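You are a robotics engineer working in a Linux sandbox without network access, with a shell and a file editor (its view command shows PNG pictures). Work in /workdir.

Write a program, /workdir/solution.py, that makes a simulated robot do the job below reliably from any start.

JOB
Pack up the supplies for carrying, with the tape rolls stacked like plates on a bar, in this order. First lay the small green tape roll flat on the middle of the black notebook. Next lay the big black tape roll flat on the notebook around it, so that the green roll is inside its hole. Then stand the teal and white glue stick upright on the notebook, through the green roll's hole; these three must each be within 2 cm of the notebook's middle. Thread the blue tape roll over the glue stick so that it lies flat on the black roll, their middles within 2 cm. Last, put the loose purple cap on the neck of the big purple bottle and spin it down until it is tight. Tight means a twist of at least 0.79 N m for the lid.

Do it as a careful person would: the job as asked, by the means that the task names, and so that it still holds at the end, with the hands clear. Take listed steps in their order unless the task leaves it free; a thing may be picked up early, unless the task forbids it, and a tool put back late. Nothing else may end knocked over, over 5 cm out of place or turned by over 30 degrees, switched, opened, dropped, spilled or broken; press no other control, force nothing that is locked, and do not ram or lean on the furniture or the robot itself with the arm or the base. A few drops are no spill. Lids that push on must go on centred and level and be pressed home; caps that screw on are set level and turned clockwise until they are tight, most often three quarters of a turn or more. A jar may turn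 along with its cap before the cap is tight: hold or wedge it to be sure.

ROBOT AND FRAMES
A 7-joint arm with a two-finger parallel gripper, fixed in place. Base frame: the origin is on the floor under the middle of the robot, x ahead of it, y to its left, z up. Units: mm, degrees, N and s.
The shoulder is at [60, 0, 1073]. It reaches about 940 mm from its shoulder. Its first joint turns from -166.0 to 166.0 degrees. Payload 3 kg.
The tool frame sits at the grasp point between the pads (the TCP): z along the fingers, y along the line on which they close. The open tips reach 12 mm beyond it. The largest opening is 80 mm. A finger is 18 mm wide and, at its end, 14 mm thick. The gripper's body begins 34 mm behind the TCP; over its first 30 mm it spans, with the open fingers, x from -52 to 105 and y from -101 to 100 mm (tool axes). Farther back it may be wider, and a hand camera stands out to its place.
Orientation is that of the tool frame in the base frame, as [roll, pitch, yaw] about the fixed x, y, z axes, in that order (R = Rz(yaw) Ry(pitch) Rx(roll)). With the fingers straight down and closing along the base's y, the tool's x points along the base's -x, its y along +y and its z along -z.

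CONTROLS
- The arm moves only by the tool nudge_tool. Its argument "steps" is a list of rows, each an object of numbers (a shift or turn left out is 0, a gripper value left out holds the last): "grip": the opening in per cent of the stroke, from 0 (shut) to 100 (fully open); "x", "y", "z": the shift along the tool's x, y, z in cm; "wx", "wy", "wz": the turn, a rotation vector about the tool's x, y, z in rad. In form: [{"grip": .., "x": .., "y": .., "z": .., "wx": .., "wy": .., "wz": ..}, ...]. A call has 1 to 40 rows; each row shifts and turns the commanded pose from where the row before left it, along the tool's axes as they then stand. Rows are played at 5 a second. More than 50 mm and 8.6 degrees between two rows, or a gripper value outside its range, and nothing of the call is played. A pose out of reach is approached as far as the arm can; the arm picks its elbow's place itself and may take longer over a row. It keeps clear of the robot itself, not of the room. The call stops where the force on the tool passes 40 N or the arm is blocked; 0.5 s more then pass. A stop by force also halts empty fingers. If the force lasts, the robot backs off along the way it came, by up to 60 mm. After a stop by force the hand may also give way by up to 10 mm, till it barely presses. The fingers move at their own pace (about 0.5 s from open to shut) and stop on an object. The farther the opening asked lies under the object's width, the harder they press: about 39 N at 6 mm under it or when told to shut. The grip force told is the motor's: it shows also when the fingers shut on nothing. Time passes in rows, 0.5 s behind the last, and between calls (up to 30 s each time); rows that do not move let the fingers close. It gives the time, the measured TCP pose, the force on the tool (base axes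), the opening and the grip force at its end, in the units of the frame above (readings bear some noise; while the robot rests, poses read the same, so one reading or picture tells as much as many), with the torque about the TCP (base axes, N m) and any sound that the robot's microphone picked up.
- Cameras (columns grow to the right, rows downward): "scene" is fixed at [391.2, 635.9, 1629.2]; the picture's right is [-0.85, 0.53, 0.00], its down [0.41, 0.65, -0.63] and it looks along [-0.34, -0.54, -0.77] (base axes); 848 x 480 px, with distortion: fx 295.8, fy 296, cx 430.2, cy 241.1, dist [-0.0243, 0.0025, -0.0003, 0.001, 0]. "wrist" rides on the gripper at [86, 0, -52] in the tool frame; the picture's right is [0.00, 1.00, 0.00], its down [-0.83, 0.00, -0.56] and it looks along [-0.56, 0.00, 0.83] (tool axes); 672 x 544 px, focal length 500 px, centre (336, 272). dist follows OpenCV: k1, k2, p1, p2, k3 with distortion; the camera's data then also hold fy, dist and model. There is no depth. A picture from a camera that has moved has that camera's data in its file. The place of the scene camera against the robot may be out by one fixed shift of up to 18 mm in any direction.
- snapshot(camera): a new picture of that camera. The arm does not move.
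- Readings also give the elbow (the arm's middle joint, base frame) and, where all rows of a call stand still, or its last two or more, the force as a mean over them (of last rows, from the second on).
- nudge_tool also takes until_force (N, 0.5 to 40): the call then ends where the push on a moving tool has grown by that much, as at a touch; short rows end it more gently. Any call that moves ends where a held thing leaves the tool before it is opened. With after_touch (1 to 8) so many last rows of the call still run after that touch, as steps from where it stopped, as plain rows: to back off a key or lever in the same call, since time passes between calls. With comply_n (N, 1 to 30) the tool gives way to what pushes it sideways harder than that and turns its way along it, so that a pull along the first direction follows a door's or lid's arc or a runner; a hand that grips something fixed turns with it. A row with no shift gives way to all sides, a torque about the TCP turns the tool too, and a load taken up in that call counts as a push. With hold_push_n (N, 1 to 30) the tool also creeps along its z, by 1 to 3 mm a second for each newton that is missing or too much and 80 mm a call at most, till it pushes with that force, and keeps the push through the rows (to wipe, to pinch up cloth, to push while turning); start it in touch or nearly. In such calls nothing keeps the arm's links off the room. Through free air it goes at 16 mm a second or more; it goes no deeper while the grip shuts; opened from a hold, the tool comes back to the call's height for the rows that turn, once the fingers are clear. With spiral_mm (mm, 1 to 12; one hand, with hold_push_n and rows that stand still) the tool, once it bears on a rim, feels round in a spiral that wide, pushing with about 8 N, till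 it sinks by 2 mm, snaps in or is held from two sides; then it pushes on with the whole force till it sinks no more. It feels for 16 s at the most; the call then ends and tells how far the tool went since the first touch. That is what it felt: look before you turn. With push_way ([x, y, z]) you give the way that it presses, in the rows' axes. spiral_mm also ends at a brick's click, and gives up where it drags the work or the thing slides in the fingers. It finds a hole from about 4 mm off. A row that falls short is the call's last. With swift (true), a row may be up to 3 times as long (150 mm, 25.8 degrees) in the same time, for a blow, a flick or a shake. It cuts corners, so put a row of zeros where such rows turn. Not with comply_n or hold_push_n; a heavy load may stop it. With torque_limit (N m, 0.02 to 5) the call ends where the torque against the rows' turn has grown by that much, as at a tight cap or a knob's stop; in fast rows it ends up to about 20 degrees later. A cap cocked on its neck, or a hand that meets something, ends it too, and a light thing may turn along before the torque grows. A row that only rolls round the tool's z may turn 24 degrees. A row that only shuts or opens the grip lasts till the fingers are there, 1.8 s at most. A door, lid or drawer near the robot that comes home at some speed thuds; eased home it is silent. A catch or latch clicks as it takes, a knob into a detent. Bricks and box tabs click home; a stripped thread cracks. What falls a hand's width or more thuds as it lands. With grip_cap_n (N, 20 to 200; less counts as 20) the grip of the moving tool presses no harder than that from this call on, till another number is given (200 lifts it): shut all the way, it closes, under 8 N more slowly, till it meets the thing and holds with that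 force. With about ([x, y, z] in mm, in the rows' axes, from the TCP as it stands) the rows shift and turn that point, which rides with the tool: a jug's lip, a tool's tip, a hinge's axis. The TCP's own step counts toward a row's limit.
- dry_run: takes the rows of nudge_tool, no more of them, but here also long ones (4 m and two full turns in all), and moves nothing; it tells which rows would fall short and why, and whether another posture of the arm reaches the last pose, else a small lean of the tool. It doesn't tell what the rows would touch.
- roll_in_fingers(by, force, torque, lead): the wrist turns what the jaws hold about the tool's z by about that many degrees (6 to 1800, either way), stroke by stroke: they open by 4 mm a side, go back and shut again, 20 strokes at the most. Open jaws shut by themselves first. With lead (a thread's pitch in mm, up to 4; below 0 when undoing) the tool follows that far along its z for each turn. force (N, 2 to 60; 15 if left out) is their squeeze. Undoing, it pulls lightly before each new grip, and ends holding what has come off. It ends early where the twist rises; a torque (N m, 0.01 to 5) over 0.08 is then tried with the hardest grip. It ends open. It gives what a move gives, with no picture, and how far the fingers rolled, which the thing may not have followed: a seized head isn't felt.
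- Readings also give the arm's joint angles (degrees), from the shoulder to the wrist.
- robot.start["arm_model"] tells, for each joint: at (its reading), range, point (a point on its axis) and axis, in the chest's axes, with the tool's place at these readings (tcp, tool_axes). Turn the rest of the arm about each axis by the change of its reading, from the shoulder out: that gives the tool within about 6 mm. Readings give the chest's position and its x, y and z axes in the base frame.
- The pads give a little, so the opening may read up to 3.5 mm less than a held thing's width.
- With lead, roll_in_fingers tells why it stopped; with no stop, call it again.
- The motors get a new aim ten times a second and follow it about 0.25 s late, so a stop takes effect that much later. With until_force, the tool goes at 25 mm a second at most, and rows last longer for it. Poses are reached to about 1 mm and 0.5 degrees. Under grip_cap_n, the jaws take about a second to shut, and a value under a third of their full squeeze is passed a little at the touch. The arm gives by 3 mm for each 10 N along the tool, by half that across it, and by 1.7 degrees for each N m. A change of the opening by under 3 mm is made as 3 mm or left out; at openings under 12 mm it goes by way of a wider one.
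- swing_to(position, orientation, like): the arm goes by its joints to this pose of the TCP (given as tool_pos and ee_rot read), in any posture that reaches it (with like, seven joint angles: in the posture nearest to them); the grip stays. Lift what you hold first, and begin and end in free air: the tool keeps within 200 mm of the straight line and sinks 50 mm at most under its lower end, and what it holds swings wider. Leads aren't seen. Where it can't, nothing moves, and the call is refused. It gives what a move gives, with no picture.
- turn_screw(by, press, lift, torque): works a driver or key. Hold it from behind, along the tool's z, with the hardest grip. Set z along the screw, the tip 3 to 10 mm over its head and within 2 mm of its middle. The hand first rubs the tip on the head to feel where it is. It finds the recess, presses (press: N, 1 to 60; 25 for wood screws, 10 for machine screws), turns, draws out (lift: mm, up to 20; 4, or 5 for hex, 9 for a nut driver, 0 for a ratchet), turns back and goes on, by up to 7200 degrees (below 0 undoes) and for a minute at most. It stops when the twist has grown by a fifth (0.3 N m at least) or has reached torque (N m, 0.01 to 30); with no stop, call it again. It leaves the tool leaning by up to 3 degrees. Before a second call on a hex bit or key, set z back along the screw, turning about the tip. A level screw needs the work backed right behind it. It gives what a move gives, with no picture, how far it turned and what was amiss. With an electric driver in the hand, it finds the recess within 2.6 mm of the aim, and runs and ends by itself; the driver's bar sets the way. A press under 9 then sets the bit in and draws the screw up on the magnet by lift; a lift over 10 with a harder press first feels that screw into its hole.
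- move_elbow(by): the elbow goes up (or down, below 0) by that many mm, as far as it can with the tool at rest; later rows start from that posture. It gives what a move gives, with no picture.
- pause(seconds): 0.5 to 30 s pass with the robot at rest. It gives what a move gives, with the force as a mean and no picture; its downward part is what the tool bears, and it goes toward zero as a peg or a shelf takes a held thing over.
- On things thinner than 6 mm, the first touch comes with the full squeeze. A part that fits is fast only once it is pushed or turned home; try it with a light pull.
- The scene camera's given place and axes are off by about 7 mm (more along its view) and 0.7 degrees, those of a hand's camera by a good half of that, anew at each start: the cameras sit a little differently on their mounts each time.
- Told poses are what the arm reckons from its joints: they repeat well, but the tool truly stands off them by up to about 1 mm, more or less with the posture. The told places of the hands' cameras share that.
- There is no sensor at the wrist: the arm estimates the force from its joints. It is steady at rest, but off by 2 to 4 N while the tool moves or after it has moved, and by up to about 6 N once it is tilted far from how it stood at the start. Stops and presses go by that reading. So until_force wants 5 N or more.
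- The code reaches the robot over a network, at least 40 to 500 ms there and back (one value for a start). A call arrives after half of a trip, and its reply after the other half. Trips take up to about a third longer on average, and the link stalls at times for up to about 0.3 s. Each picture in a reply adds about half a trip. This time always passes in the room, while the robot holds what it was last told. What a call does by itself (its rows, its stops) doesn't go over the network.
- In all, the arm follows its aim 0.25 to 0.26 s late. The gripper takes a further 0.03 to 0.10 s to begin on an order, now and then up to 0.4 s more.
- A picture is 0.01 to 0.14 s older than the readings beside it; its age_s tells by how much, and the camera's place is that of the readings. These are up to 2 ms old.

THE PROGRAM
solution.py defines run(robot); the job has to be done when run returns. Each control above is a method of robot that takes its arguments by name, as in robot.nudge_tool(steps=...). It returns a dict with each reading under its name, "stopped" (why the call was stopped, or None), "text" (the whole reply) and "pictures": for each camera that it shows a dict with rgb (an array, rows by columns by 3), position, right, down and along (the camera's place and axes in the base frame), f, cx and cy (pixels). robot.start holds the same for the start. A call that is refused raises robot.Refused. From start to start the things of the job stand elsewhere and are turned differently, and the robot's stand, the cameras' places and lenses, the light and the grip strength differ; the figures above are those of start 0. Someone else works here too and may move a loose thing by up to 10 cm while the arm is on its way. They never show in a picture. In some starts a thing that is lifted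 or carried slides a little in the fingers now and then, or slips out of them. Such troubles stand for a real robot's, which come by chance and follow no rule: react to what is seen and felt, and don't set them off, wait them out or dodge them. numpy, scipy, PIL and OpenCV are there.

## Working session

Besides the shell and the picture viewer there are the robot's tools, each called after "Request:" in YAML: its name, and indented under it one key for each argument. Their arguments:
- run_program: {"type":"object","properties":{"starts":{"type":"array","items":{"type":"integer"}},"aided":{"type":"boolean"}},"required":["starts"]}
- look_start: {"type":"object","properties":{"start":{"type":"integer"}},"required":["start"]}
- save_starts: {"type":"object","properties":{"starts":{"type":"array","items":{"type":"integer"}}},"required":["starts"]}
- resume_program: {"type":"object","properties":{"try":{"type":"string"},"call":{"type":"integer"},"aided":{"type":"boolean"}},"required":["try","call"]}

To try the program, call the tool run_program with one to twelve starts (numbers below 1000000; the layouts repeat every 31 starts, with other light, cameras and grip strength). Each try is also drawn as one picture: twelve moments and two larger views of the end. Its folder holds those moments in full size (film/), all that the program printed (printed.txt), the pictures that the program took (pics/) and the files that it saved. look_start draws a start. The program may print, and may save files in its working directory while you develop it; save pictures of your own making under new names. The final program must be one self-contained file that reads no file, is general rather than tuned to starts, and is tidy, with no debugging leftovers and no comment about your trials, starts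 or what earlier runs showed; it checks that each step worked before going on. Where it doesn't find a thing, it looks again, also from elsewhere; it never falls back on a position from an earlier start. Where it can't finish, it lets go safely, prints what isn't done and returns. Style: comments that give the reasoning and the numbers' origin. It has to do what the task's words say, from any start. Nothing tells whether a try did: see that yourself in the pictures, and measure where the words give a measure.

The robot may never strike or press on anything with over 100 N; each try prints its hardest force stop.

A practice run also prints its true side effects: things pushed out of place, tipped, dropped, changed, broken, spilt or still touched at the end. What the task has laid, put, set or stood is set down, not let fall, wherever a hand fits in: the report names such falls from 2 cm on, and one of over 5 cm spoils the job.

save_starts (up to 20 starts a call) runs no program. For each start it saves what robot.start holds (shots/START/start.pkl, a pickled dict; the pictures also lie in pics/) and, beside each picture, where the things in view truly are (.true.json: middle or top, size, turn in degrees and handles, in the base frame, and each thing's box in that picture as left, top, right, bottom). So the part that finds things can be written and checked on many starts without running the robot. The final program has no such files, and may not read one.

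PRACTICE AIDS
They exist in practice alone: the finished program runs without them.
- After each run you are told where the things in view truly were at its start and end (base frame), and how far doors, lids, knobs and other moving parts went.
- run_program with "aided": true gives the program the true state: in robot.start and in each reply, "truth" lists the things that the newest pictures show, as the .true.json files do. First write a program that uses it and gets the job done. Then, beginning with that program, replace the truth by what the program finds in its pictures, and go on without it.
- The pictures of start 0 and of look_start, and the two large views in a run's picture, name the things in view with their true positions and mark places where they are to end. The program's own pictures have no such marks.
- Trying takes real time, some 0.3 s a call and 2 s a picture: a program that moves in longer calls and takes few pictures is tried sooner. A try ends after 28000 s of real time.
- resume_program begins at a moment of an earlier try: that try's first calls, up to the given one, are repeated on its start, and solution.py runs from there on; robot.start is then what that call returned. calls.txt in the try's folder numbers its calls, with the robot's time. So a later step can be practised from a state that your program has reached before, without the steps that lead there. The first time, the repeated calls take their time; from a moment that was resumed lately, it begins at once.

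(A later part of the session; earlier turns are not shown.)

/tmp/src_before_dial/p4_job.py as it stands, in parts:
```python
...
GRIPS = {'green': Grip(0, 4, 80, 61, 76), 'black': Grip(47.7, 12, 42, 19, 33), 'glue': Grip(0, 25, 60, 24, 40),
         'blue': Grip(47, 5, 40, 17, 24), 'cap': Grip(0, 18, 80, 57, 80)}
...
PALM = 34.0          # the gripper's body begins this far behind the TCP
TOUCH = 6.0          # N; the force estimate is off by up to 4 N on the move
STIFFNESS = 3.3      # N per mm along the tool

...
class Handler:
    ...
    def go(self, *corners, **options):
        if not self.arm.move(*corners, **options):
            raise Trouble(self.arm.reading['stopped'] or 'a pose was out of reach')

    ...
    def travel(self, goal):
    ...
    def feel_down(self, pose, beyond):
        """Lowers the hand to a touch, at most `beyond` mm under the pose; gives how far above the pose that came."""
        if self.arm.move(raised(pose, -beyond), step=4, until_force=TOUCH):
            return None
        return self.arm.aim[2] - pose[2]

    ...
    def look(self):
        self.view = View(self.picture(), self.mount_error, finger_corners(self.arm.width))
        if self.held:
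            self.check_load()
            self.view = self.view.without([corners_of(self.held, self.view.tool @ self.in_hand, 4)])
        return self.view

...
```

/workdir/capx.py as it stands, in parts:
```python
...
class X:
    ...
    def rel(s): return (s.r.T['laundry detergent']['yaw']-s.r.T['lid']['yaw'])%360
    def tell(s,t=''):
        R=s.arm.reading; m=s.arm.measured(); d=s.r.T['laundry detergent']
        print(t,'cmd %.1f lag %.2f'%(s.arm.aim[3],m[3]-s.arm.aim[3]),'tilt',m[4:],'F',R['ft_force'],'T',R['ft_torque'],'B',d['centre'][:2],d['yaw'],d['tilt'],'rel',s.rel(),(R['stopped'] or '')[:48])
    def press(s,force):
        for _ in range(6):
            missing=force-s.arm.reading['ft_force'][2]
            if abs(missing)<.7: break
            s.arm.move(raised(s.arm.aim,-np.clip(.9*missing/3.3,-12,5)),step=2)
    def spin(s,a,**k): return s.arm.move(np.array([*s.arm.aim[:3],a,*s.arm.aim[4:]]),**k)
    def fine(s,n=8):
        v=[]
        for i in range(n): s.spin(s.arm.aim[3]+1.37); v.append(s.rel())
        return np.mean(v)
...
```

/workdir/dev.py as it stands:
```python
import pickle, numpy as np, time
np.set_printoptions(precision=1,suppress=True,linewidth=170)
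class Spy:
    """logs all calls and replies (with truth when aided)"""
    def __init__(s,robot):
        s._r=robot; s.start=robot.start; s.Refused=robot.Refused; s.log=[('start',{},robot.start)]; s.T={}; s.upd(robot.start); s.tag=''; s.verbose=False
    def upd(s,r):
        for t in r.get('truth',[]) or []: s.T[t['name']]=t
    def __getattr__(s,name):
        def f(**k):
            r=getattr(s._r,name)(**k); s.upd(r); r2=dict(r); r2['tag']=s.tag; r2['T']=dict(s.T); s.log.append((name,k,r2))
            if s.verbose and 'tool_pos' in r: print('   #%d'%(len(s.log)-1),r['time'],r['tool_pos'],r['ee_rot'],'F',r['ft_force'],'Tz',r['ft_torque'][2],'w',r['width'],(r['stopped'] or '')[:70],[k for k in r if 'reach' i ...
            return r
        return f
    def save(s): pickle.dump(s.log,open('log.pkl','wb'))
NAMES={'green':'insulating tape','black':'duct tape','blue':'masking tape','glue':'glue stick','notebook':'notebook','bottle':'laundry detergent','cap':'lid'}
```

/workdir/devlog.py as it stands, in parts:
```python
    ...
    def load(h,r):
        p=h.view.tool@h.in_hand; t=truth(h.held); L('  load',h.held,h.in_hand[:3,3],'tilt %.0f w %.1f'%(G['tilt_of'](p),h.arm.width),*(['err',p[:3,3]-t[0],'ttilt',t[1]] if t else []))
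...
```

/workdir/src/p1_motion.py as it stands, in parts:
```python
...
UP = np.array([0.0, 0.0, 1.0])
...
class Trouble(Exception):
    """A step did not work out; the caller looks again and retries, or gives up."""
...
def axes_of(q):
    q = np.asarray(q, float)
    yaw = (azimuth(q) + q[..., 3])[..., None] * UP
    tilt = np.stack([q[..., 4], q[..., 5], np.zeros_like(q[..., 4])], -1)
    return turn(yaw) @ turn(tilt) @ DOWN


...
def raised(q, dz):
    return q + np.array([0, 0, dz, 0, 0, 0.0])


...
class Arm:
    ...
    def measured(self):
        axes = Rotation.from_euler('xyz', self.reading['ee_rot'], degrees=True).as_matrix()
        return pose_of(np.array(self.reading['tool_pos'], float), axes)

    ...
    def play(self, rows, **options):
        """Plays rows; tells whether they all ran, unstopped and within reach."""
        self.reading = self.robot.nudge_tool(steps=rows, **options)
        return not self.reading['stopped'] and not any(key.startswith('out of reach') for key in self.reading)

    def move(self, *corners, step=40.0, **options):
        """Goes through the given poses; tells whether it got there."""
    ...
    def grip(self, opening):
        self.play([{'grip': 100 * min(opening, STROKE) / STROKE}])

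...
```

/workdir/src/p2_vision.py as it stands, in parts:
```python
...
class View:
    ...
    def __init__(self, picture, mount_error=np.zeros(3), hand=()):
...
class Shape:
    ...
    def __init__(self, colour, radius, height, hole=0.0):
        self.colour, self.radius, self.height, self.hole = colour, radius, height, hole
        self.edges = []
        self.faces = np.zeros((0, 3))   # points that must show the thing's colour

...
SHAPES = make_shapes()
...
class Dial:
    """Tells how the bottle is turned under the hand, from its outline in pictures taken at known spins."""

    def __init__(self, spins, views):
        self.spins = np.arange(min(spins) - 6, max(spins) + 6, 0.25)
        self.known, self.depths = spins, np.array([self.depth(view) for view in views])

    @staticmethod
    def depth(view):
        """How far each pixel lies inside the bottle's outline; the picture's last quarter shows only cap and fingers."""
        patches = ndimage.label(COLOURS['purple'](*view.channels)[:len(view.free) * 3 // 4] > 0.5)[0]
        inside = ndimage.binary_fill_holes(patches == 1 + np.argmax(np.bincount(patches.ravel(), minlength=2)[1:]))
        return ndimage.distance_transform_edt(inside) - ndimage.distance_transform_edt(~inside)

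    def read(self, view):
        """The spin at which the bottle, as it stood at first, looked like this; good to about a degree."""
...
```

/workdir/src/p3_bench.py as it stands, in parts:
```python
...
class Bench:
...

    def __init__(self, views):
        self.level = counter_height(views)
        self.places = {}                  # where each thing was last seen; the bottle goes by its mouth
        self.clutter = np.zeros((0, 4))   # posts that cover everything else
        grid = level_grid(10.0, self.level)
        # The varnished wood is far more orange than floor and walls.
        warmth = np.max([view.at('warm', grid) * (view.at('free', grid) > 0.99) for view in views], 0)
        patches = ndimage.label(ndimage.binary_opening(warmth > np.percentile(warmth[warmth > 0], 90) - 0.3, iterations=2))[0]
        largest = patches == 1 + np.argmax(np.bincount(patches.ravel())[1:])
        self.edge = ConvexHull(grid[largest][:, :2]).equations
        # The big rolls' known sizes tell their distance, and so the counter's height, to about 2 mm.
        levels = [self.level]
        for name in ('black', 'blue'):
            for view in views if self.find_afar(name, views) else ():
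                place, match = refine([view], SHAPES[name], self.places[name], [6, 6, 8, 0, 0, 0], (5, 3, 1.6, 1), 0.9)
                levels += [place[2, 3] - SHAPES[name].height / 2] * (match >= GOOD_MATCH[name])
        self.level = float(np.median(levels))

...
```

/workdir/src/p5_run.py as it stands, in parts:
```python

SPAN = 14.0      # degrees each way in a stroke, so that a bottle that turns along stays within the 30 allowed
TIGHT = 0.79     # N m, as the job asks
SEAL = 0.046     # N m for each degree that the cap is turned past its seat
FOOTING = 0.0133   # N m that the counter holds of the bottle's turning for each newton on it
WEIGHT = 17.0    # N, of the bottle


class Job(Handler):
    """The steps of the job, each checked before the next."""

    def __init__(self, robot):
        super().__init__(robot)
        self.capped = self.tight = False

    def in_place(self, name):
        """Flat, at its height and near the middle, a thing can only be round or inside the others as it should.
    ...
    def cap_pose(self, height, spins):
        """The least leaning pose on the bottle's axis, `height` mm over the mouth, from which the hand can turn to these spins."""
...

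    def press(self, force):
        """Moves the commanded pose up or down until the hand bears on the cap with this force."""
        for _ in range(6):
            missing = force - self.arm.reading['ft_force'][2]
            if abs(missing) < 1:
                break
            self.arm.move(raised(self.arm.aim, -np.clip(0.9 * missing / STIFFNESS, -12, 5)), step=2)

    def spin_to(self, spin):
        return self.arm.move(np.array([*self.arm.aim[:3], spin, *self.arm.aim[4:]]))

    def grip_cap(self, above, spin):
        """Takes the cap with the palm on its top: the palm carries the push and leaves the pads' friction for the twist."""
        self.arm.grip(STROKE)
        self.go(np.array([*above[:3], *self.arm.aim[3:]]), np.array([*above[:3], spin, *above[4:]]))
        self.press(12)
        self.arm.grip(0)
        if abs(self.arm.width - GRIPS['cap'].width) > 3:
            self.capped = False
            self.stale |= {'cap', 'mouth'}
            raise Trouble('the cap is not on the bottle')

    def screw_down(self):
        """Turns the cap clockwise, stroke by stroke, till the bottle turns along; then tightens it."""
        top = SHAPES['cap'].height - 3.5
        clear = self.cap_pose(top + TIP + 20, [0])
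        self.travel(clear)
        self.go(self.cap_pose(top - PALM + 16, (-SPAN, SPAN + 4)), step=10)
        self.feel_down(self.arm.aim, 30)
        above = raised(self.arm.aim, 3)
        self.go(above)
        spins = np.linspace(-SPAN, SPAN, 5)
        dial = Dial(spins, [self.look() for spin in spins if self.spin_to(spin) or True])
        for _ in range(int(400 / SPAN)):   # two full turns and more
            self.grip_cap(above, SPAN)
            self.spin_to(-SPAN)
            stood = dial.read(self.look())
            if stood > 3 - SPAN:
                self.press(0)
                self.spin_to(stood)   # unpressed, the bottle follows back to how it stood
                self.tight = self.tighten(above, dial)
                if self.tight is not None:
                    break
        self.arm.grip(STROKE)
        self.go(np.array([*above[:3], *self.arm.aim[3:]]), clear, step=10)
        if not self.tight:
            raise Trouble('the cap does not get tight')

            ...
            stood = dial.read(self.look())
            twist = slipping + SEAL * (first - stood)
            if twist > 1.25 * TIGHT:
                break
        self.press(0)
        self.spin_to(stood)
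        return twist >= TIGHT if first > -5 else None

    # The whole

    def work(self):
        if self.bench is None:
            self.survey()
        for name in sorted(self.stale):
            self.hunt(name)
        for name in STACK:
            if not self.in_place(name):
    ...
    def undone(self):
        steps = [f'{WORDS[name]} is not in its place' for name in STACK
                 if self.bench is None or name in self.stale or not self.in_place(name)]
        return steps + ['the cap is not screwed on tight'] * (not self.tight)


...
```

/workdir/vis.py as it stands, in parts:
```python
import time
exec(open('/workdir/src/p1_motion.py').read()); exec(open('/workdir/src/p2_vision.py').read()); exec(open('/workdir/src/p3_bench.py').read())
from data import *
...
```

```bash
cd /workdir; python3 - <<'E'
import pickle,numpy as np
for run,a,b in (('runs/038_start37',156,182),('runs/038_start50',74,94)):
  L=pickle.load(open(run+'/log.pkl','rb'))
  for i in range(a,b):
    n,k,r=L[i]
    if n=='nudge_tool': print(i,len(k['steps']),'dz %.1f'%sum(10*s.get('z',0) for s in k['steps']),k['steps'][0].get('grip',''),r['tool_pos'],r['ft_force'],r['width'],(r['stopped'] or '')[:60])
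E
```

```text
156 2 dz -2.2  [363.8, 500.1, 1162.8] [1.5, 1.4, 5.8] 56.6 
157 1 dz -1.6  [363.8, 500.0, 1162.8] [1.3, 1.7, 3.8] 56.6 
158 1 dz -1.0  [363.8, 500.0, 1162.8] [1.4, 2.8, 2.3] 56.6 
159 1 dz -0.6  [363.8, 499.9, 1162.8] [1.4, 3.0, 1.1] 56.6 
160 1 dz -0.3  [363.8, 499.9, 1162.8] [1.2, 3.0, 0.9] 56.6 
161 1 dz 0.0  [364.4, 499.2, 1162.8] [0.0, -0.1, 0.7] 56.6 
162 1 dz 0.0 100.0 [364.4, 499.2, 1162.9] [0.3, 0.0, 0.1] 79.5 
163 5 dz -5.6  [363.7, 499.5, 1169.1] [1.2, 0.0, 0.3] 79.5 
164 2 dz 3.2  [364.1, 499.6, 1166.0] [1.0, -0.5, 0.9] 79.5 
165 2 dz 3.0  [364.0, 499.4, 1163.0] [0.8, 0.2, 3.5] 79.5 
166 2 dz 2.3  [364.0, 499.6, 1162.9] [0.6, -0.6, 7.7] 79.5 
167 1 dz 1.2  [364.0, 499.6, 1162.8] [0.6, -0.8, 9.3] 79.5 
168 1 dz 0.7  [364.0, 499.6, 1162.8] [0.6, -0.9, 9.3] 79.5 
169 1 dz 0.7  [364.0, 499.7, 1162.8] [0.5, -1.1, 11.2] 79.5 
170 1 dz 0.0 0.0 [364.3, 499.4, 1162.8] [-0.1, -1.0, 10.6] 56.2 
171 3 dz 5.0  [364.4, 499.5, 1162.8] [-0.5, -1.9, 19.5] 56.2 
172 2 dz 2.9  [364.4, 499.5, 1162.7] [-0.6, -2.5, 25.3] 56.2 
173 1 dz 1.3  [364.4, 499.5, 1162.7] [-0.6, -2.1, 26.7] 56.2 
174 1 dz 0.9  [364.4, 499.6, 1162.7] [-0.4, -2.2, 28.0] 56.2 
175 1 dz 0.5  [364.4, 499.6, 1162.7] [-0.7, -2.5, 28.3] 56.2 
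176 1 dz 0.5  [364.4, 499.6, 1162.7] [-0.6, -2.8, 29.9] 56.2 
177 3 dz 0.0  [364.7, 499.9, 1162.7] [1.6, 0.2, 28.4] 56.2 
179 1 dz 0.4  [364.7, 499.9, 1162.7] [1.4, -0.7, 29.2] 56.2 
180 39 dz 0.0  [363.9, 499.9, 1162.6] [-1.0, -3.1, 28.8] 56.2 
74 1 dz 0.0 100.0 [238.2, 743.3, 1169.2] [0.8, -0.7, 2.3] 79.9 
75 5 dz -3.5  [238.5, 744.1, 1172.7] [1.4, 0.9, -0.1] 79.9 
76 2 dz 3.2  [238.3, 744.1, 1169.2] [0.8, 0.1, 0.7] 79.9 
77 2 dz 3.0  [238.2, 744.0, 1169.0] [1.3, 1.8, 5.2] 79.9 
78 1 dz 1.8  [237.9, 743.6, 1168.9] [1.6, 2.1, 8.0] 79.9 
79 1 dz 1.1  [238.0, 743.9, 1168.9] [1.4, 2.0, 9.1] 79.9 
80 1 dz 0.8  [238.1, 744.0, 1168.8] [1.2, 1.2, 10.7] 79.9 
81 1 dz 0.3  [238.1, 744.0, 1168.8] [1.2, 1.3, 10.6] 79.9 
82 1 dz 0.0 0.0 [238.0, 743.9, 1168.8] [0.4, 0.8, 10.0] 56.1 
83 3 dz 4.9  [237.7, 743.8, 1168.8] [2.2, 3.5, 16.3] 56.1 
84 2 dz 3.7  [237.6, 743.6, 1168.8] [2.9, 4.0, 24.6] 56.1 
85 1 dz 1.4  [237.5, 743.5, 1168.8] [3.4, 4.0, 25.8] 56.1 
86 1 dz 1.1  [237.4, 743.3, 1168.8] [1.3, 4.1, 27.0] 56.1 
87 1 dz 0.8  [237.4, 742.8, 1169.0] [0.5, 4.1, 29.0] 56.1 
88 1 dz 0.3  [237.4, 742.7, 1169.0] [0.3, 4.4, 27.1] 56.1 
89 3 dz 0.0  [237.2, 743.2, 1168.7] [1.7, 4.5, 27.8] 56.1 
91 1 dz 0.6  [237.2, 743.2, 1168.7] [0.7, 4.0, 29.2] 56.1 
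92 39 dz 0.0  [237.3, 743.3, 1168.9] [0.5, 4.7, 28.9] 56.1 
```

```bash
cd /workdir; python3 - <<'E'
p='src/p5_run.py'; s=open(p).read()
a=s.index("SPAN = 14.0"); b=s.index("class Job")
s=s[:a]+'''TIGHT = 0.79       # N m, as the job asks
SEAL = 0.046       # N m that the twist grows for each degree past the cap's seat
FOOTING = 0.0133   # N m of twist that the counter holds for each newton with which the bottle bears on it
WEIGHT = 17.0      # N, of the full bottle
SPAN = 14.0        # degrees each way in a stroke, so that a bottle that turns along stays within the 30 allowed


'''+s[b:]
s=s.replace('''        self.capped = self.tight = False
''','''        self.capped = False
        self.twist = 0.0   # N m that the cap is known to hold
''')
a=s.index("    def press(self"); b=s.index("    # The whole")
s=s[:a]+'''    def press(self, force):
        """Moves the commanded pose up or down until the hand bears on the cap with this force."""
        for _ in range(5):
            missing = force - self.arm.reading['ft_force'][2]
            if abs(missing) < 1.5:
                break
            self.arm.move(raised(self.arm.aim, -np.clip(missing / STIFFNESS, -15, 7)), step=2)

    def spin_to(self, spin):
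        self.arm.move(np.array([*self.arm.aim[:3], spin, *self.arm.aim[4:]]))

    def release_cap(self, above):
        self.arm.grip(STROKE)
        self.go(np.array([*above[:3], self.arm.aim[3], *above[4:]]))

    def grip_cap(self, spin):
        """Takes the cap with the palm on its top: the palm carries the push and leaves the pads' friction for the twist."""
        self.spin_to(spin)
        self.press(12)
        self.arm.grip(0)
        if abs(self.arm.width - GRIPS['cap'].width) > 3:
            self.capped = False
            self.stale |= {'cap', 'mouth'}
            raise Trouble('the cap is not on the bottle')

    def screw_down(self):
        """Turns the cap clockwise, stroke by stroke, till the bottle turns along; then tightens it.

        The arm's own estimate of the torque is too coarse for this, so the camera watches the bottle."""
        top = SHAPES['cap'].height - 3.5
        clear = self.cap_pose(top + TIP + 20, [0])
        self.travel(clear)
        self.go(self.cap_pose(top - PALM + 16, (-SPAN, SPAN + 4)), step=10)
        self.feel_down(self.arm.aim, 30)
        above = raised(self.arm.aim, 3)
        self.go(above)
        views = {}
        for spin in np.linspace(-SPAN, SPAN, 5):
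            self.spin_to(spin)
            views[spin] = self.look()
        dial = Dial(views)
        for _ in range(int(400 / SPAN)):   # two full turns and more
            self.grip_cap(SPAN)
            self.spin_to(-SPAN)
            stood = dial.read(self.look())
            if stood > 3 - SPAN:
                self.turn_back(stood)
                self.release_cap(above)
                self.tighten(dial)
            self.release_cap(above)
            if self.twist:
                break
        self.go(clear, step=10)
        if self.twist < TIGHT:
            raise Trouble('the cap is not tight yet')

    def turn_back(self, spin):
        """Unpressed, the bottle follows the seated cap back to how it stood."""
        self.press(0)
        self.spin_to(spin)

    def tighten(self, dial):
        """The one hand cannot hold the bottle too, so it presses the bottle onto the counter while it turns the cap."""
        self.grip_cap(10)
        push = 30.0   # calls stop at 40 N, and the estimate runs up to 8 N high in swift rows
        self.press(push)
        self.spin_to(-8)
        stood = dial.read(self.look())
        if stood > -2:
            # The bottle has slid, which tells the twist so far. For the rest it is rocked: back from rest, and at once
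            # sharply clockwise. Its inertia adds to the twist at each sharp turn, and the cap keeps what it gains.
            self.twist = max(self.twist, FOOTING * (WEIGHT + push))
            axis = np.radians(axes_of(self.arm.aim).T @ UP)
            rows = [dict(zip(('wx', 'wy', 'wz'), map(float, angle * axis))) for angle in (25.5, -25.5, 0)]
            for _ in range(16):
                self.press(push)
                if not self.arm.play(rows * 13, swift=True):
                    push -= 1
                    self.arm.aim = self.arm.measured()
                    self.spin_to(-8)
                before, stood = stood, dial.read(self.look())
                self.twist += SEAL * (before - stood)
                if self.twist > 1.2 * TIGHT:   # a fifth to spare for what is only reckoned
                    break
        self.turn_back(stood)

'''+s[b:]
s=s.replace("        if not self.tight:\n            self.screw_down()","        if self.twist < TIGHT:\n            self.screw_down()")
s=s.replace("* (not self.tight)","* (self.twist < TIGHT)")
open(p,'w').write(s)
p='src/p2_vision.py'; s=open(p).read()
s=s.replace('''    def __init__(self, spins, views):
        self.spins = np.arange(min(spins) - 6, max(spins) + 6, 0.25)
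        self.known, self.depths = spins, np.array([self.depth(view) for view in views])
''','''    def __init__(self, views):
        self.known, self.depths = list(views), np.array([self.depth(view) for view in views.values()])
        self.spins = np.arange(min(views) - 6, max(views) + 6, 0.25)
''')
open(p,'w').write(s)
p='src/p4_job.py'; s=open(p).read()
s=s.replace("STIFFNESS = 3.3      # N per mm along the tool","STIFFNESS = 2.0      # N per mm that the commanded pose lies under the hand")
open(p,'w').write(s)
E
./build.sh dev; cat > score.py <<'E'
"""score.py runs... : one line per run from log/trace (aided) """
import sys,pickle,glob,re,numpy as np
for d in sys.argv[1:]:
    try: t=open(d+'/trace.txt').read()
    except: print(d,'no trace'); continue
    rels=np.array([float(x) for x in re.findall(r'(?:cap grip_cap|dial) .* rel ([\d.]+)',t)])
    past=np.sum((np.diff(rels)+180)%360-180)-240 if len(rels) else None
    by=np.array([float(x) for x in re.findall(r'Byaw (\S+)',t)]); by=(by-by[0]+180)%360-180 if len(by) else np.zeros(1)
    tr=re.findall(r'^ *(\d+) .*TROUBLE in (.*)',t,re.M)
    print(d[5:],'past',past,'bottle',by.min(),'rounds',t.split('TIGHTEN')[-1].count('dial')-1,'x',t.count('TIGHTEN'),'|',open(d+'/printed.txt').read().strip().split('\n')[-1][:80],'|',[(a,b[:60]) for a,b in tr])
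E
```

```text
1215 solution.py
```

Request:
run_program:
  starts: [50,35,44,56]
  aided: true

```text
start 50: the program ran to its end; ended at 527 s after 277 calls; force stops 2, the hardest at 40 N; side effects: none; picture: runs/040_start50/film.png
truly, at the start (base frame, mm): insulating tape middle [274.0, 514.0, 919.0], turned -124.0 degrees; notebook middle [571.0, 346.0, 916.0], turned 29.0 degrees; duct tape middle [855.0, 363.0, 934.0], turned -149.0 degrees; glue stick middle [430.0, 290.0, 958.0], turned -68.0 degrees; masking tape middle [750.0, 63.0, 922.0], turned -36.0 degrees; laundry detergent middle [238.0, 745.0, 1051.0], turned -34.0 degrees
truly, at the end (base frame, mm): insulating tape middle [274.0, 514.0, 919.0], turned -124.0 degrees; notebook middle [571.0, 346.0, 916.0], turned 29.0 degrees; duct tape middle [855.0, 363.0, 934.0], turned -149.0 degrees; glue stick middle [430.0, 290.0, 958.0], turned -68.0 degrees; masking tape middle [750.0, 63.0, 922.0], turned -36.0 degrees; laundry detergent middle [238.0, 738.0, 1051.0], turned -36.0 degrees; lid middle [238.0, 738.0, 1177.0], turned 154.0 degrees; door key middle [404.0, 732.0, 911.0], turned 75.0 degrees; microfibre cloth middle [311.0, 980.0, 911.0], its own corners [[328.0, 783.0, 912.0], [497.0, 980.0, 911.0], [301.0, 1158.0, 911.0], [131.0, 961.0, 911.0]], 100% lying open; tape measure middle [517.0, 643.0, 943.0], turned 115.0 degrees
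truly, parts that move: tool drawer slides from 0 (shut) to 420 (open) mm: 0 at the start, 0 to 0 on the way, 0 at the end; tape drawer slides from 0 (shut) to 420 (open) mm: 0 at the start, 0 to 0 on the way, 0 at the end
Trouble: the cap is not tight yet
Done.

start 35: the program ran to its end; ended at 286 s after 182 calls; force stops 0; side effects: none; picture: runs/040_start35/film.png
truly, at the start (base frame, mm): insulating tape middle [338.0, 213.0, 919.0], turned 38.0 degrees; notebook middle [545.0, 191.0, 916.0], turned 45.0 degrees; duct tape middle [678.0, 32.0, 934.0], turned 40.0 degrees; glue stick middle [409.0, 85.0, 958.0], turned 34.0 degrees; masking tape middle [731.0, -157.0, 922.0], turned 86.0 degrees; laundry detergent middle [569.0, 527.0, 1051.0], turned 123.0 degrees
truly, at the end (base frame, mm): insulating tape middle [338.0, 213.0, 919.0], turned 38.0 degrees; notebook middle [545.0, 191.0, 916.0], turned 45.0 degrees; duct tape middle [678.0, 32.0, 934.0], turned 40.0 degrees; glue stick middle [409.0, 85.0, 958.0], turned 34.0 degrees; masking tape middle [731.0, -157.0, 922.0], turned 86.0 degrees; laundry detergent middle [569.0, 526.0, 1051.0], turned 123.0 degrees; lid middle [569.0, 526.0, 1177.0], turned 132.0 degrees; tape measure middle [517.0, 431.0, 943.0], turned 115.0 degrees; torch middle [757.0, 686.0, 1490.0], turned -45.0 degrees; door key middle [404.0, 520.0, 911.0], turned 75.0 degrees; kitchen roll middle [608.0, 848.0, 1025.0], turned 45.0 degrees; marker pen middle [700.0, 332.0, 919.0], turned 142.0 degrees; key dish middle [750.0, 693.0, 922.0], turned 45.0 degrees; tissue box middle [622.0, 820.0, 1504.0], turned -45.0 degrees; pencil middle [658.0, 276.0, 914.0], turned 127.0 degrees; ruler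 middle [813.0, 389.0, 911.0], turned 133.0 degrees
truly, parts that move: tool drawer slides from 0 (shut) to 420 (open) mm: 0 at the start, 0 to 0 on the way, 0 at the end
Done.

start 44: the program ran to its end; ended at 251 s after 183 calls; force stops 0; side effects: none; picture: runs/040_start44/film.png
truly, at the start (base frame, mm): insulating tape middle [228.0, 512.0, 919.0], turned 19.0 degrees; notebook middle [465.0, 397.0, 916.0], turned 76.0 degrees; duct tape middle [735.0, 254.0, 934.0], turned -137.0 degrees; glue stick middle [571.0, 223.0, 958.0], turned 41.0 degrees; masking tape middle [792.0, 25.0, 922.0], turned -20.0 degrees; laundry detergent middle [320.0, 687.0, 1051.0], turned 126.0 degrees
truly, at the end (base frame, mm): insulating tape middle [228.0, 512.0, 919.0], turned 19.0 degrees; notebook middle [465.0, 397.0, 916.0], turned 76.0 degrees; duct tape middle [735.0, 254.0, 934.0], turned -137.0 degrees; glue stick middle [571.0, 223.0, 958.0], turned 41.0 degrees; masking tape middle [792.0, 25.0, 922.0], turned -20.0 degrees; laundry detergent middle [318.0, 687.0, 1051.0], turned 125.0 degrees; lid middle [318.0, 687.0, 1177.0], turned 171.0 degrees; tape measure middle [481.0, 679.0, 943.0], turned 115.0 degrees
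truly, parts that move: tool drawer slides from 0 (shut) to 420 (open) mm: 0 at the start, 0 to 0 on the way, 0 at the end
Done.

start 56: the program ran to its end; ended at 306 s after 189 calls; force stops 0; side effects: none; picture: runs/040_start56/film.png
truly, at the start (base frame, mm): insulating tape middle [457.0, 297.0, 919.0], turned 167.0 degrees; notebook middle [540.0, 448.0, 916.0], turned 47.0 degrees; duct tape middle [778.0, 356.0, 934.0], turned 130.0 degrees; glue stick middle [546.0, 229.0, 958.0], turned -161.0 degrees; masking tape middle [669.0, 81.0, 922.0], turned 25.0 degrees; laundry detergent middle [315.0, 665.0, 1051.0], turned 125.0 degrees
truly, at the end (base frame, mm): insulating tape middle [457.0, 297.0, 919.0], turned 167.0 degrees; notebook middle [540.0, 448.0, 916.0], turned 47.0 degrees; duct tape middle [778.0, 356.0, 934.0], turned 130.0 degrees; glue stick middle [546.0, 229.0, 958.0], turned -161.0 degrees; masking tape middle [669.0, 81.0, 922.0], turned 25.0 degrees; laundry detergent middle [317.0, 666.0, 1051.0], turned 124.0 degrees; lid middle [317.0, 666.0, 1177.0], turned -166.0 degrees; tape measure middle [516.0, 644.0, 943.0], turned 115.0 degrees
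truly, parts that move: tool drawer slides from 0 (shut) to 420 (open) mm: 0 at the start, 0 to 0 on the way, 0 at the end; tape drawer slides from 0 (shut) to 420 (open) mm: 0 at the start, 0 to 0 on the way, 0 at the end
Done.
```

```bash
cd /workdir; python3 score.py runs/040_*; for s in 50 35; do echo == $s; grep -m1 -A60 TIGHTEN runs/040_start$s/trace.txt | cut -c1-150 | grep -v "spin -1[34]"; done
```

```text
040_start35 past 21.0 bottle -10.0 rounds 10 x 1 | Done. | []
040_start44 past 18.0 bottle -25.0 rounds 4 x 1 | Done. | []
040_start50 past 21.0 bottle -28.0 rounds 16 x 2 | Done. | [('199', 'screw_down the cap is not tight yet')]
040_start56 past 18.0 bottle -27.0 rounds 11 x 1 | Done. | []
== 50
 140  184.3 TIGHTEN
 145  190.5   cap grip_cap [ 238.8  744.6 1166.    10.1   -0.1  -11.8] F [1.8, 2.1, 11.1] Tz 0.26 w 56.8 B [239.0, 747.0] -35.0 0 lid 1177.0 0 rel 157
 150  195.2   dial 4.75 spin -7.3 Fz 29.7 Tz 0.58 defl 19.2 z 1166.2 Byaw -48.0 rel 162.0
 153  198.2   dial 6.25 spin -8.0 Fz 2.5 Tz 0.38 defl 0.0 z 1166.1 Byaw -50.0 rel 162.0
 160  205.6   dial 7.00 spin -7.3 Fz 3.7 Tz 0.31 defl 0.2 z 1166.0 Byaw -49.0 rel 162.0
 166  219.1   dial 8.25 spin -7.2 Fz 28.2 Tz 0.51 defl 17.5 z 1165.9 Byaw -51.0 rel 161.0
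 168  227.7   dial 8.50 spin -7.4 Fz 27.6 Tz 0.48 defl 17.7 z 1166.1 Byaw -51.0 rel 162.0
 170  236.4   dial 10.25 spin -7.6 Fz 26.8 Tz 0.18 defl 18.0 z 1166.4 Byaw -53.0 rel 160.0
 172  245.0   dial 11.25 spin -7.3 Fz 27.3 Tz 0.59 defl 18.0 z 1166.4 Byaw -54.0 rel 159.0
 174  253.7   dial 11.25 spin -7.3 Fz 27.7 Tz 0.53 defl 18.0 z 1166.4 Byaw -54.0 rel 159.0
 176  262.3   dial 16.50 spin -7.5 Fz 27.4 Tz 0.45 defl 18.0 z 1166.4 Byaw -59.0 rel 154.0
 178  271.1   dial 14.50 spin -7.2 Fz 27.0 Tz 0.47 defl 18.2 z 1166.6 Byaw -57.0 rel 156.0
 180  279.8   dial 16.50 spin -7.2 Fz 28.6 Tz 0.28 defl 18.1 z 1166.5 Byaw -59.0 rel 154.0
 182  288.4   dial 15.25 spin -7.4 Fz 28.2 Tz 0.5 defl 18.4 z 1166.8 Byaw -58.0 rel 155.0
 184  297.1   dial 13.50 spin -7.2 Fz 27.3 Tz 0.62 defl 18.3 z 1166.7 Byaw -56.0 rel 157.0
 186  305.7   dial 12.25 spin -7.0 Fz 26.0 Tz 0.5 defl 18.2 z 1166.6 Byaw -54.0 rel 159.0
 189  315.2   dial 12.25 spin -7.1 Fz 27.8 Tz 0.56 defl 18.9 z 1166.3 Byaw -54.0 rel 159.0
 191  323.9   dial 14.00 spin -7.2 Fz 28.8 Tz 0.62 defl 19.1 z 1166.5 Byaw -56.0 rel 157.0
 193  332.5   dial 14.25 spin -7.3 Fz 29.0 Tz 0.39 defl 19.1 z 1166.5 Byaw -56.0 rel 157.0
 199  341.3 TROUBLE in screw_down the cap is not tight yet
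 199  341.3 RECOVER
 201  343.5 SCREW_DOWN
 202  344.6 travel [ 238.6  744.3 1232.3    0.     0.   -18. ] elbow -2
 204  348.3 touch -15.6 z 1166.7 [1.4, 0.3, 2.0]
 221  361.9   cap grip_cap [ 236.   743.1 1166.5   13.8    0.   -12.1] F [-1.4, 2.8, 15.1] Tz 0.19 w 56.1 B [236.0, 742.0] -36.0 0 lid 1177.0 0 rel 15
 229  370.1 TIGHTEN
 233  375.1   cap grip_cap [ 238.5  742.8 1166.3   10.    -0.2  -12.1] F [0.5, -1.4, 8.8] Tz 0.14 w 56.4 B [238.0, 741.0] -36.0 0 lid 1177.0 0 rel 158
 237  378.9   dial 7.00 spin -7.3 Fz 30.7 Tz 0.78 defl 19.6 z 1166.4 Byaw -50.0 rel 162.0
 239  387.6   dial 8.00 spin -7.2 Fz 29.3 Tz 0.7 defl 19.7 z 1166.5 Byaw -51.0 rel 162.0
 241  396.2   dial 4.50 spin -7.6 Fz 28.6 Tz 0.35 defl 19.7 z 1166.5 Byaw -48.0 rel 165.0
 243  404.9   dial 5.50 spin -7.8 Fz 29.7 Tz 0.51 defl 19.5 z 1166.3 Byaw -49.0 rel 165.0
 245  413.5   dial 2.00 spin -7.7 Fz 29.0 Tz 0.43 defl 19.5 z 1166.3 Byaw -46.0 rel 168.0
 247  422.2   dial 2.50 spin -7.6 Fz 29.5 Tz 0.4 defl 19.5 z 1166.3 Byaw -46.0 rel 168.0
 249  430.8   dial 0.50 spin -7.7 Fz 28.8 Tz 0.32 defl 19.4 z 1166.2 Byaw -44.0 rel 170.0
 251  439.5   dial 0.50 spin -7.8 Fz 29.3 Tz 0.44 defl 19.4 z 1166.2 Byaw -44.0 rel 170.0
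 253  448.1   dial 0.75 spin -7.7 Fz 29.8 Tz 0.39 defl 19.4 z 1166.2 Byaw -44.0 rel 170.0
 255  456.8   dial 0.75 spin -7.6 Fz 30.0 Tz 0.44 defl 19.3 z 1166.1 Byaw -44.0 rel 170.0
 257  465.4   dial 0.75 spin -7.8 Fz 29.7 Tz 0.43 defl 19.6 z 1166.4 Byaw -44.0 rel 170.0
 259  474.1   dial 0.75 spin -7.4 Fz 30.2 Tz 0.63 defl 19.3 z 1166.1 Byaw -44.0 rel 170.0
 261  482.7   dial 1.00 spin -7.5 Fz 29.8 Tz 0.68 defl 19.7 z 1166.5 Byaw -44.0 rel 170.0
 263  491.4   dial 1.00 spin -7.5 Fz 29.2 Tz 0.49 defl 19.6 z 1166.4 Byaw -44.0 rel 170.0
 265  500.0   dial 1.00 spin -7.6 Fz 29.7 Tz 0.73 defl 19.7 z 1166.5 Byaw -44.0 rel 170.0
 267  508.7   dial 0.75 spin -7.3 Fz 29.1 Tz 0.71 defl 19.7 z 1166.5 Byaw -44.0 rel 169.0
 269  517.5   dial 0.75 spin -7.5 Fz 29.0 Tz 0.6 defl 19.7 z 1166.5 Byaw -44.0 rel 170.0
== 35
 141  177.8 TIGHTEN
 147  184.6   cap grip_cap [ 570.2  527.2 1163.2    9.9    0.    -4. ] F [-1.7, -0.4, 9.8] Tz 0.05 w 57.5 B [570.0, 526.0] 123.0 0 lid 1177.0 0 rel 33
 152  188.8   dial 3.50 spin -7.3 Fz 27.8 Tz 0.32 defl 19.7 z 1163.0 Byaw 113.0 rel 344.0
 155  198.3   dial 3.00 spin -7.5 Fz 30.8 Tz 0.33 defl 20.8 z 1163.0 Byaw 113.0 rel 344.0
 157  207.1   dial 1.25 spin -7.3 Fz 31.2 Tz 0.45 defl 20.8 z 1163.0 Byaw 115.0 rel 346.0
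 159  215.8   dial 0.75 spin -7.3 Fz 30.8 Tz 0.52 defl 20.8 z 1163.0 Byaw 115.0 rel 346.0
 161  224.6   dial -0.75 spin -7.1 Fz 29.3 Tz 0.57 defl 20.7 z 1162.9 Byaw 117.0 rel 348.0
 163  233.3   dial -1.50 spin -7.3 Fz 30.2 Tz 0.33 defl 20.7 z 1162.9 Byaw 118.0 rel 349.0
 165  242.1   dial -2.50 spin -7.3 Fz 30.4 Tz 0.45 defl 20.8 z 1163.0 Byaw 119.0 rel 350.0
 167  250.8   dial -3.00 spin -7.5 Fz 29.4 Tz 0.44 defl 20.8 z 1163.0 Byaw 119.0 rel 350.0
 169  259.6   dial -3.25 spin -7.4 Fz 27.9 Tz 0.39 defl 20.8 z 1163.0 Byaw 120.0 rel 351.0
 172  269.1   dial -3.50 spin -7.3 Fz 28.8 Tz 0.59 defl 21.7 z 1162.8 Byaw 120.0 rel 351.0
 174  277.8   dial -3.75 spin -7.2 Fz 30.3 Tz 0.5 defl 21.7 z 1162.8 Byaw 120.0 rel 351.0
```

```bash
cd /workdir; for s in 44 56; do echo == $s; grep -m1 "grip_cap" runs/040_start$s/trace.txt | cut -c1-200;  grep -m1 -B2 -A60 TIGHTEN runs/040_start$s/trace.txt | cut -c1-170; done; python3 - <<'E'
import pickle,numpy as np
for run,a,b in (('runs/040_start50',150,168),):
  L=pickle.load(open(run+'/log.pkl','rb'))
  for i in range(a,b):
    n,k,r=L[i]
    if n=='nudge_tool': print(i,len(k['steps']),'dz %.1f'%sum(10*s.get('z',0) for s in k['steps']),k['steps'][0].get('grip',''),r['tool_pos'],r['ee_rot'],r['ft_force'],r['width'],(r['stopped'] or '')[:260])
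E
```

```text
== 44
  63   92.7   cap grip_cap [ 320.4  689.4 1165.8   13.9   -0.1   -4. ] F [2.9, -0.5, 12.1] Tz 0.17 w 57.4 B [320.0, 686.0] 126.0 0 lid 1179.0 0 rel 57.0 
 143  184.6   cap grip_cap [ 319.2  690.2 1163.3   13.7   -0.    -4.2] F [-1.1, 2.1, 9.0] Tz 0.02 w 56.6 B [319.0, 686.0] 123.0 0 lid 1177.0 0 rel 301.0 
 145  186.2   dial 11.75 spin -13.8 Fz 8.9 Tz 0.3 defl 6.9 z 1163.2 Byaw 101.0 rel 307.0
 152  194.5 TIGHTEN
 157  199.8   cap grip_cap [ 319.8  690.6 1163.     9.9   -0.2   -4.1] F [0.9, 1.5, 13.0] Tz -0.05 w 56.3 B [319.0, 686.0] 127.0 0 lid 1177.0 0 rel 307.0 
 164  205.5   dial 7.50 spin -7.1 Fz 27.3 Tz 0.52 defl 18.8 z 1162.8 Byaw 112.0 rel 309.0
 168  215.7   dial 2.75 spin -7.1 Fz 32.5 Tz 0.61 defl 20.8 z 1162.7 Byaw 116.0 rel 313.0
 171  225.2   dial 1.75 spin -7.4 Fz 29.3 Tz 0.47 defl 19.6 z 1162.8 Byaw 117.0 rel 313.0
 173  233.9   dial 0.50 spin -7.5 Fz 31.7 Tz 0.24 defl 19.6 z 1162.8 Byaw 118.0 rel 314.0
 176  243.4   dial 0.00 spin -7.6 Fz 28.4 Tz 0.43 defl 18.8 z 1162.8 Byaw 118.0 rel 315.0
== 56
  64   93.5   cap grip_cap [ 314.7  666.2 1165.    14.    -0.1   -0.4] F [-2.0, 2.2, 13.0] Tz -0.1 w 57.4 B [315.0, 665.0] 125.0 0 lid 1179.0 0 rel 32.0 
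 142  182.9   cap grip_cap [ 314.6  666.  1162.4   14.    -0.1   -0.4] F [-2.0, -2.0, 11.4] Tz -0.01 w 57.4 B [315.0, 665.0] 123.0 0 lid 1177.0 0 rel 280.0 
 144  184.4   dial 13.50 spin -13.4 Fz 13.4 Tz 0.37 defl 5.4 z 1162.3 Byaw 98.0 rel 283.0
 148  189.4 TIGHTEN
 153  195.0   cap grip_cap [ 315.2  665.9 1162.2   10.    -0.1   -0.4] F [0.5, -1.2, 11.5] Tz -0.05 w 57.0 B [315.0, 665.0] 125.0 0 lid 1177.0 0 rel 283.0 
 157  198.6   dial 5.25 spin -6.5 Fz 27.6 Tz 0.62 defl 17.2 z 1161.9 Byaw 113.0 rel 287.0
 160  208.2   dial 2.50 spin -7.2 Fz 31.2 Tz 0.26 defl 18.5 z 1161.9 Byaw 115.0 rel 289.0
 162  217.0   dial 2.25 spin -7.2 Fz 28.2 Tz 0.29 defl 18.5 z 1162.0 Byaw 116.0 rel 290.0
 165  226.6   dial 1.75 spin -7.2 Fz 29.5 Tz 0.42 defl 19.7 z 1162.2 Byaw 116.0 rel 290.0
 167  235.4   dial 1.25 spin -7.3 Fz 30.3 Tz 0.27 defl 19.7 z 1162.2 Byaw 117.0 rel 290.0
 169  244.3   dial 0.75 spin -7.2 Fz 31.3 Tz 0.4 defl 19.7 z 1162.2 Byaw 117.0 rel 290.0
 171  253.1   dial 0.50 spin -7.0 Fz 31.2 Tz 0.49 defl 19.7 z 1162.2 Byaw 118.0 rel 290.0
 173  261.9   dial -0.75 spin -7.1 Fz 30.7 Tz 0.44 defl 19.7 z 1162.2 Byaw 118.0 rel 290.0
 175  270.7   dial -1.25 spin -7.4 Fz 29.6 Tz 0.2 defl 19.7 z 1162.2 Byaw 118.0 rel 290.0
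 177  279.6   dial -1.50 spin -7.0 Fz 30.9 Tz 0.49 defl 19.8 z 1162.3 Byaw 119.0 rel 290.0
 179  288.4   dial -1.75 spin -7.2 Fz 32.5 Tz 0.32 defl 19.8 z 1162.3 Byaw 119.0 rel 290.0
 182  298.0   dial -2.25 spin -7.1 Fz 30.1 Tz 0.19 defl 18.5 z 1162.3 Byaw 120.0 rel 290.0
151 39 dz 0.0  [237.2, 743.3, 1166.1] [-179.8, 11.7, -95.3] [1.4, 1.7, 1.8] 56.4 stopped in row 6: the force on the tool passed its limit at 40 N (the readings are from after the stop); the commanded pose is now the measured one
152 3 dz 0.0  [236.6, 743.7, 1166.1] [-179.8, 11.6, -111.3] [1.0, -1.0, 2.5] 56.4 
154 4 dz 6.9  [236.3, 743.0, 1166.1] [-179.7, 11.7, -111.3] [1.6, 4.3, 15.6] 56.4 
155 4 dz 6.6  [236.4, 743.2, 1166.0] [-179.8, 11.7, -111.4] [0.3, 4.9, 23.0] 56.4 
156 2 dz 2.9  [236.2, 742.9, 1166.0] [-179.7, 11.9, -111.4] [1.0, 5.5, 26.6] 56.4 
157 1 dz 1.2  [236.0, 742.6, 1166.1] [-179.7, 12.0, -111.4] [0.7, 5.7, 28.6] 56.4 
158 39 dz 0.0  [233.9, 742.0, 1165.8] [-179.9, 11.5, -102.6] [0.7, 2.3, 3.4] 56.4 stopped in row 4: the force on the tool passed its limit at 40 N (the readings are from after the stop); the commanded pose is now the measured one
159 2 dz 0.0  [234.3, 741.6, 1166.0] [-179.9, 11.4, -110.5] [0.5, -3.2, 3.7] 56.4 
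161 4 dz 6.9  [234.2, 741.5, 1165.9] [-179.7, 11.4, -110.5] [1.8, 0.6, 12.5] 56.4 
162 4 dz 6.9  [234.0, 741.1, 1166.0] [-179.7, 11.5, -110.5] [2.6, 2.9, 22.9] 56.4 
163 2 dz 2.5  [234.1, 741.0, 1165.9] [-179.7, 11.7, -110.6] [2.6, 3.8, 26.3] 56.4 
164 1 dz 0.8  [234.1, 741.0, 1165.8] [-179.7, 11.7, -110.6] [2.5, 3.4, 28.5] 56.4 
165 39 dz 0.0  [234.2, 740.8, 1165.9] [-179.9, 11.9, -110.4] [2.1, -1.0, 28.2] 56.1 
167 39 dz 0.0  [233.8, 741.0, 1166.1] [-179.9, 12.1, -110.6] [0.4, -0.9, 27.6] 56.1 
```

```bash
cd /workdir; python3 - <<'E'
import pickle,numpy as np,glob
for run in sorted(glob.glob('runs/03[68]*')+glob.glob('runs/040*')):
  L=pickle.load(open(run+'/log.pkl','rb'))
  g=[(r['gripper_force'],r['width']) for n,k,r in L if n=='nudge_tool' and 54<r['width']<59]
  print(run,np.median(g,0))
print(L[-6][2]['text'][:1500])
E
```

```text
runs/036_start0 [38.7 56.7]
runs/036_start1 [37.1 57.4]
runs/036_start13 [35.  56.1]
runs/036_start19 [43.7 56.3]
runs/036_start3 [36.9 56.1]
runs/036_start4 [33.9 57.1]
runs/038_start37 [39.9 56.2]
runs/038_start50 [40.9 56.1]
runs/040_start35 [40.  57.5]
runs/040_start44 [41.9 56.3]
runs/040_start50 [40.2  56.25]
runs/040_start56 [30.9 57. ]
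time: 300.3
tool_pos: [315.2, 665.6, 1162.4]
ee_rot: [-179.8, 0.7, -118.2]
ft_force: [-1.0, -1.5, 6.3]
ft_torque: [0.36, -0.42, 0.15]
width: 56.3
gripper_force: 28.8
joint angles: [63.4, 31.9, 9.0, 60.3, -5.1, 87.5, 9.4]
elbow: [154.1, 217.0, 1297.9]
joints allow a turn about the tool's z of: [110.0, -230.0]
chest position: [-0.2, -0.1, 1072.9]
chest axes: [[1.0, 0.0, 0.0001], [0.0, 1.0, 0.0002], [-0.0001, -0.0002, 1.0]]
```

```bash
cd /workdir; sed -i 's/missing\/3.3/missing\/1.8/' capx.py; cat > solution.py <<'E'
exec(open('/workdir/capx.py').read())
def run(robot):
    x=X(robot); a=x.arm; x.r.snapshot(camera='wrist'); x.tell('begin')
    P=[(25.5,0),(-25.5,0),(0,0)]
    def regrip(lean=0,spin=10,roll=0):
        a.grip(80); q=a.measured(); q[:2]=[314.8,666]; q[2]=1172; a.move(q); q[3:]=[spin,roll,lean]; a.move(q); x.press(12); a.grip(0); print('grip',a.reading['gripper_force'],a.width,a.measured())
    def rock(F,calls,tag,P=P):
        rows=[dict(zip(('wx','wy','wz'),map(float,w*np.radians(axes_of(a.aim).T@UP))),z=dz/10) for w,dz in P]*(40//len(P)); out=[]
        x.press(F); x.spin(-8)
        for c in range(calls):
            x.press(F); keep=a.aim.copy(); ok=a.play(rows,swift=True); out.append('%d/%d%s'%(x.rel(),x.r.T['lid']['yaw'],'' if ok else '!'))
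            if not ok: a.aim=a.measured(); keep[2]=a.aim[2]; a.move(keep)
        x.press(0); x.spin(-8); print(tag,' '.join(out),'fine',x.fine()); x.spin(0)
    regrip(); rock(30,6,'30N')
    regrip(); rock(34,6,'34N')
    a.grip(80); a.play([{'grip':0}],grip_cap_n=150); print('cap150',a.reading['gripper_force'],a.width); a.play([{}]*5); print('cap150',a.reading['gripper_force'],a.width); a.play([{}],grip_cap_n=200)
    regrip(-6); rock(33,6,'lean-6')
    regrip(6); rock(33,6,'lean+6')
E
```

```text
(no output)
```

Request:
resume_program:
  try: "runs/040_start56"
  call: 148
  aided: true

```text
start 56: the program ran to its end; ended at 538 s after 193 calls; force stops 6, the hardest at 40 N; side effects: laundry detergent/cap is still touched; picture: runs/041_start56/film.png
truly, at the start (base frame, mm): insulating tape middle [457.0, 297.0, 919.0], turned 167.0 degrees; notebook middle [540.0, 448.0, 916.0], turned 47.0 degrees; duct tape middle [778.0, 356.0, 934.0], turned 130.0 degrees; glue stick middle [546.0, 229.0, 958.0], turned -161.0 degrees; masking tape middle [669.0, 81.0, 922.0], turned 25.0 degrees; laundry detergent middle [315.0, 665.0, 1051.0], turned 125.0 degrees
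truly, at the end (base frame, mm): notebook middle [540.0, 448.0, 916.0], turned 47.0 degrees; duct tape middle [778.0, 356.0, 934.0], turned 130.0 degrees; glue stick middle [546.0, 229.0, 958.0], turned -161.0 degrees; masking tape middle [669.0, 81.0, 922.0], turned 25.0 degrees; laundry detergent middle [317.0, 668.0, 1052.0], turned 99.0 degrees; lid middle [317.0, 669.0, 1177.0], turned 163.0 degrees; tape measure middle [516.0, 644.0, 943.0], turned 115.0 degrees; microfibre cloth middle [311.0, 980.0, 911.0], its own corners [[328.0, 783.0, 912.0], [497.0, 980.0, 911.0], [300.0, 1158.0, 911.0], [130.0, 961.0, 911.0]], 100% lying open
truly, parts that move: tape drawer slides from 0 (shut) to 420 (open) mm: 0 at the start, 0 to 0 on the way, 0 at the end
begin cmd 13.3 lag 0.00 tilt [-0.  -0.5] F [1.0, -1.2, -0.3] T [0.24, -0.07, 0.13] B [316.0, 666.0] 125.0 0 rel 283.0 
grip 30.6 57.0 [ 315.3   666.2  1162.3     9.97   -0.2    -0.1 ]
30N 290/-174 291/-174 291/-173! 291/-173 291/-173 291/-172 fine 291.0
grip 31.0 57.4 [ 314.5   667.1  1162.1     9.98   -0.1    -0.4 ]
34N 292/178 293/-164! 294/178 296/178 295/179! 295/178 fine 295.125
cap150 31.0 57.4
cap150 31.3 57.4
grip 31.2 57.0 [ 314.8   666.1  1163.6    10.13   -0.1    -6.3 ]
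lean-6 296/168 296/167 295/167 296/166 295/166 296/165 fine 295.5
grip 31.3 57.4 [ 315.3   666.   1163.4    10.07    0.      5.2 ]
lean+6 296/156 296/156 296/156! 296/156 295/157 295/157! fine 295.875
```

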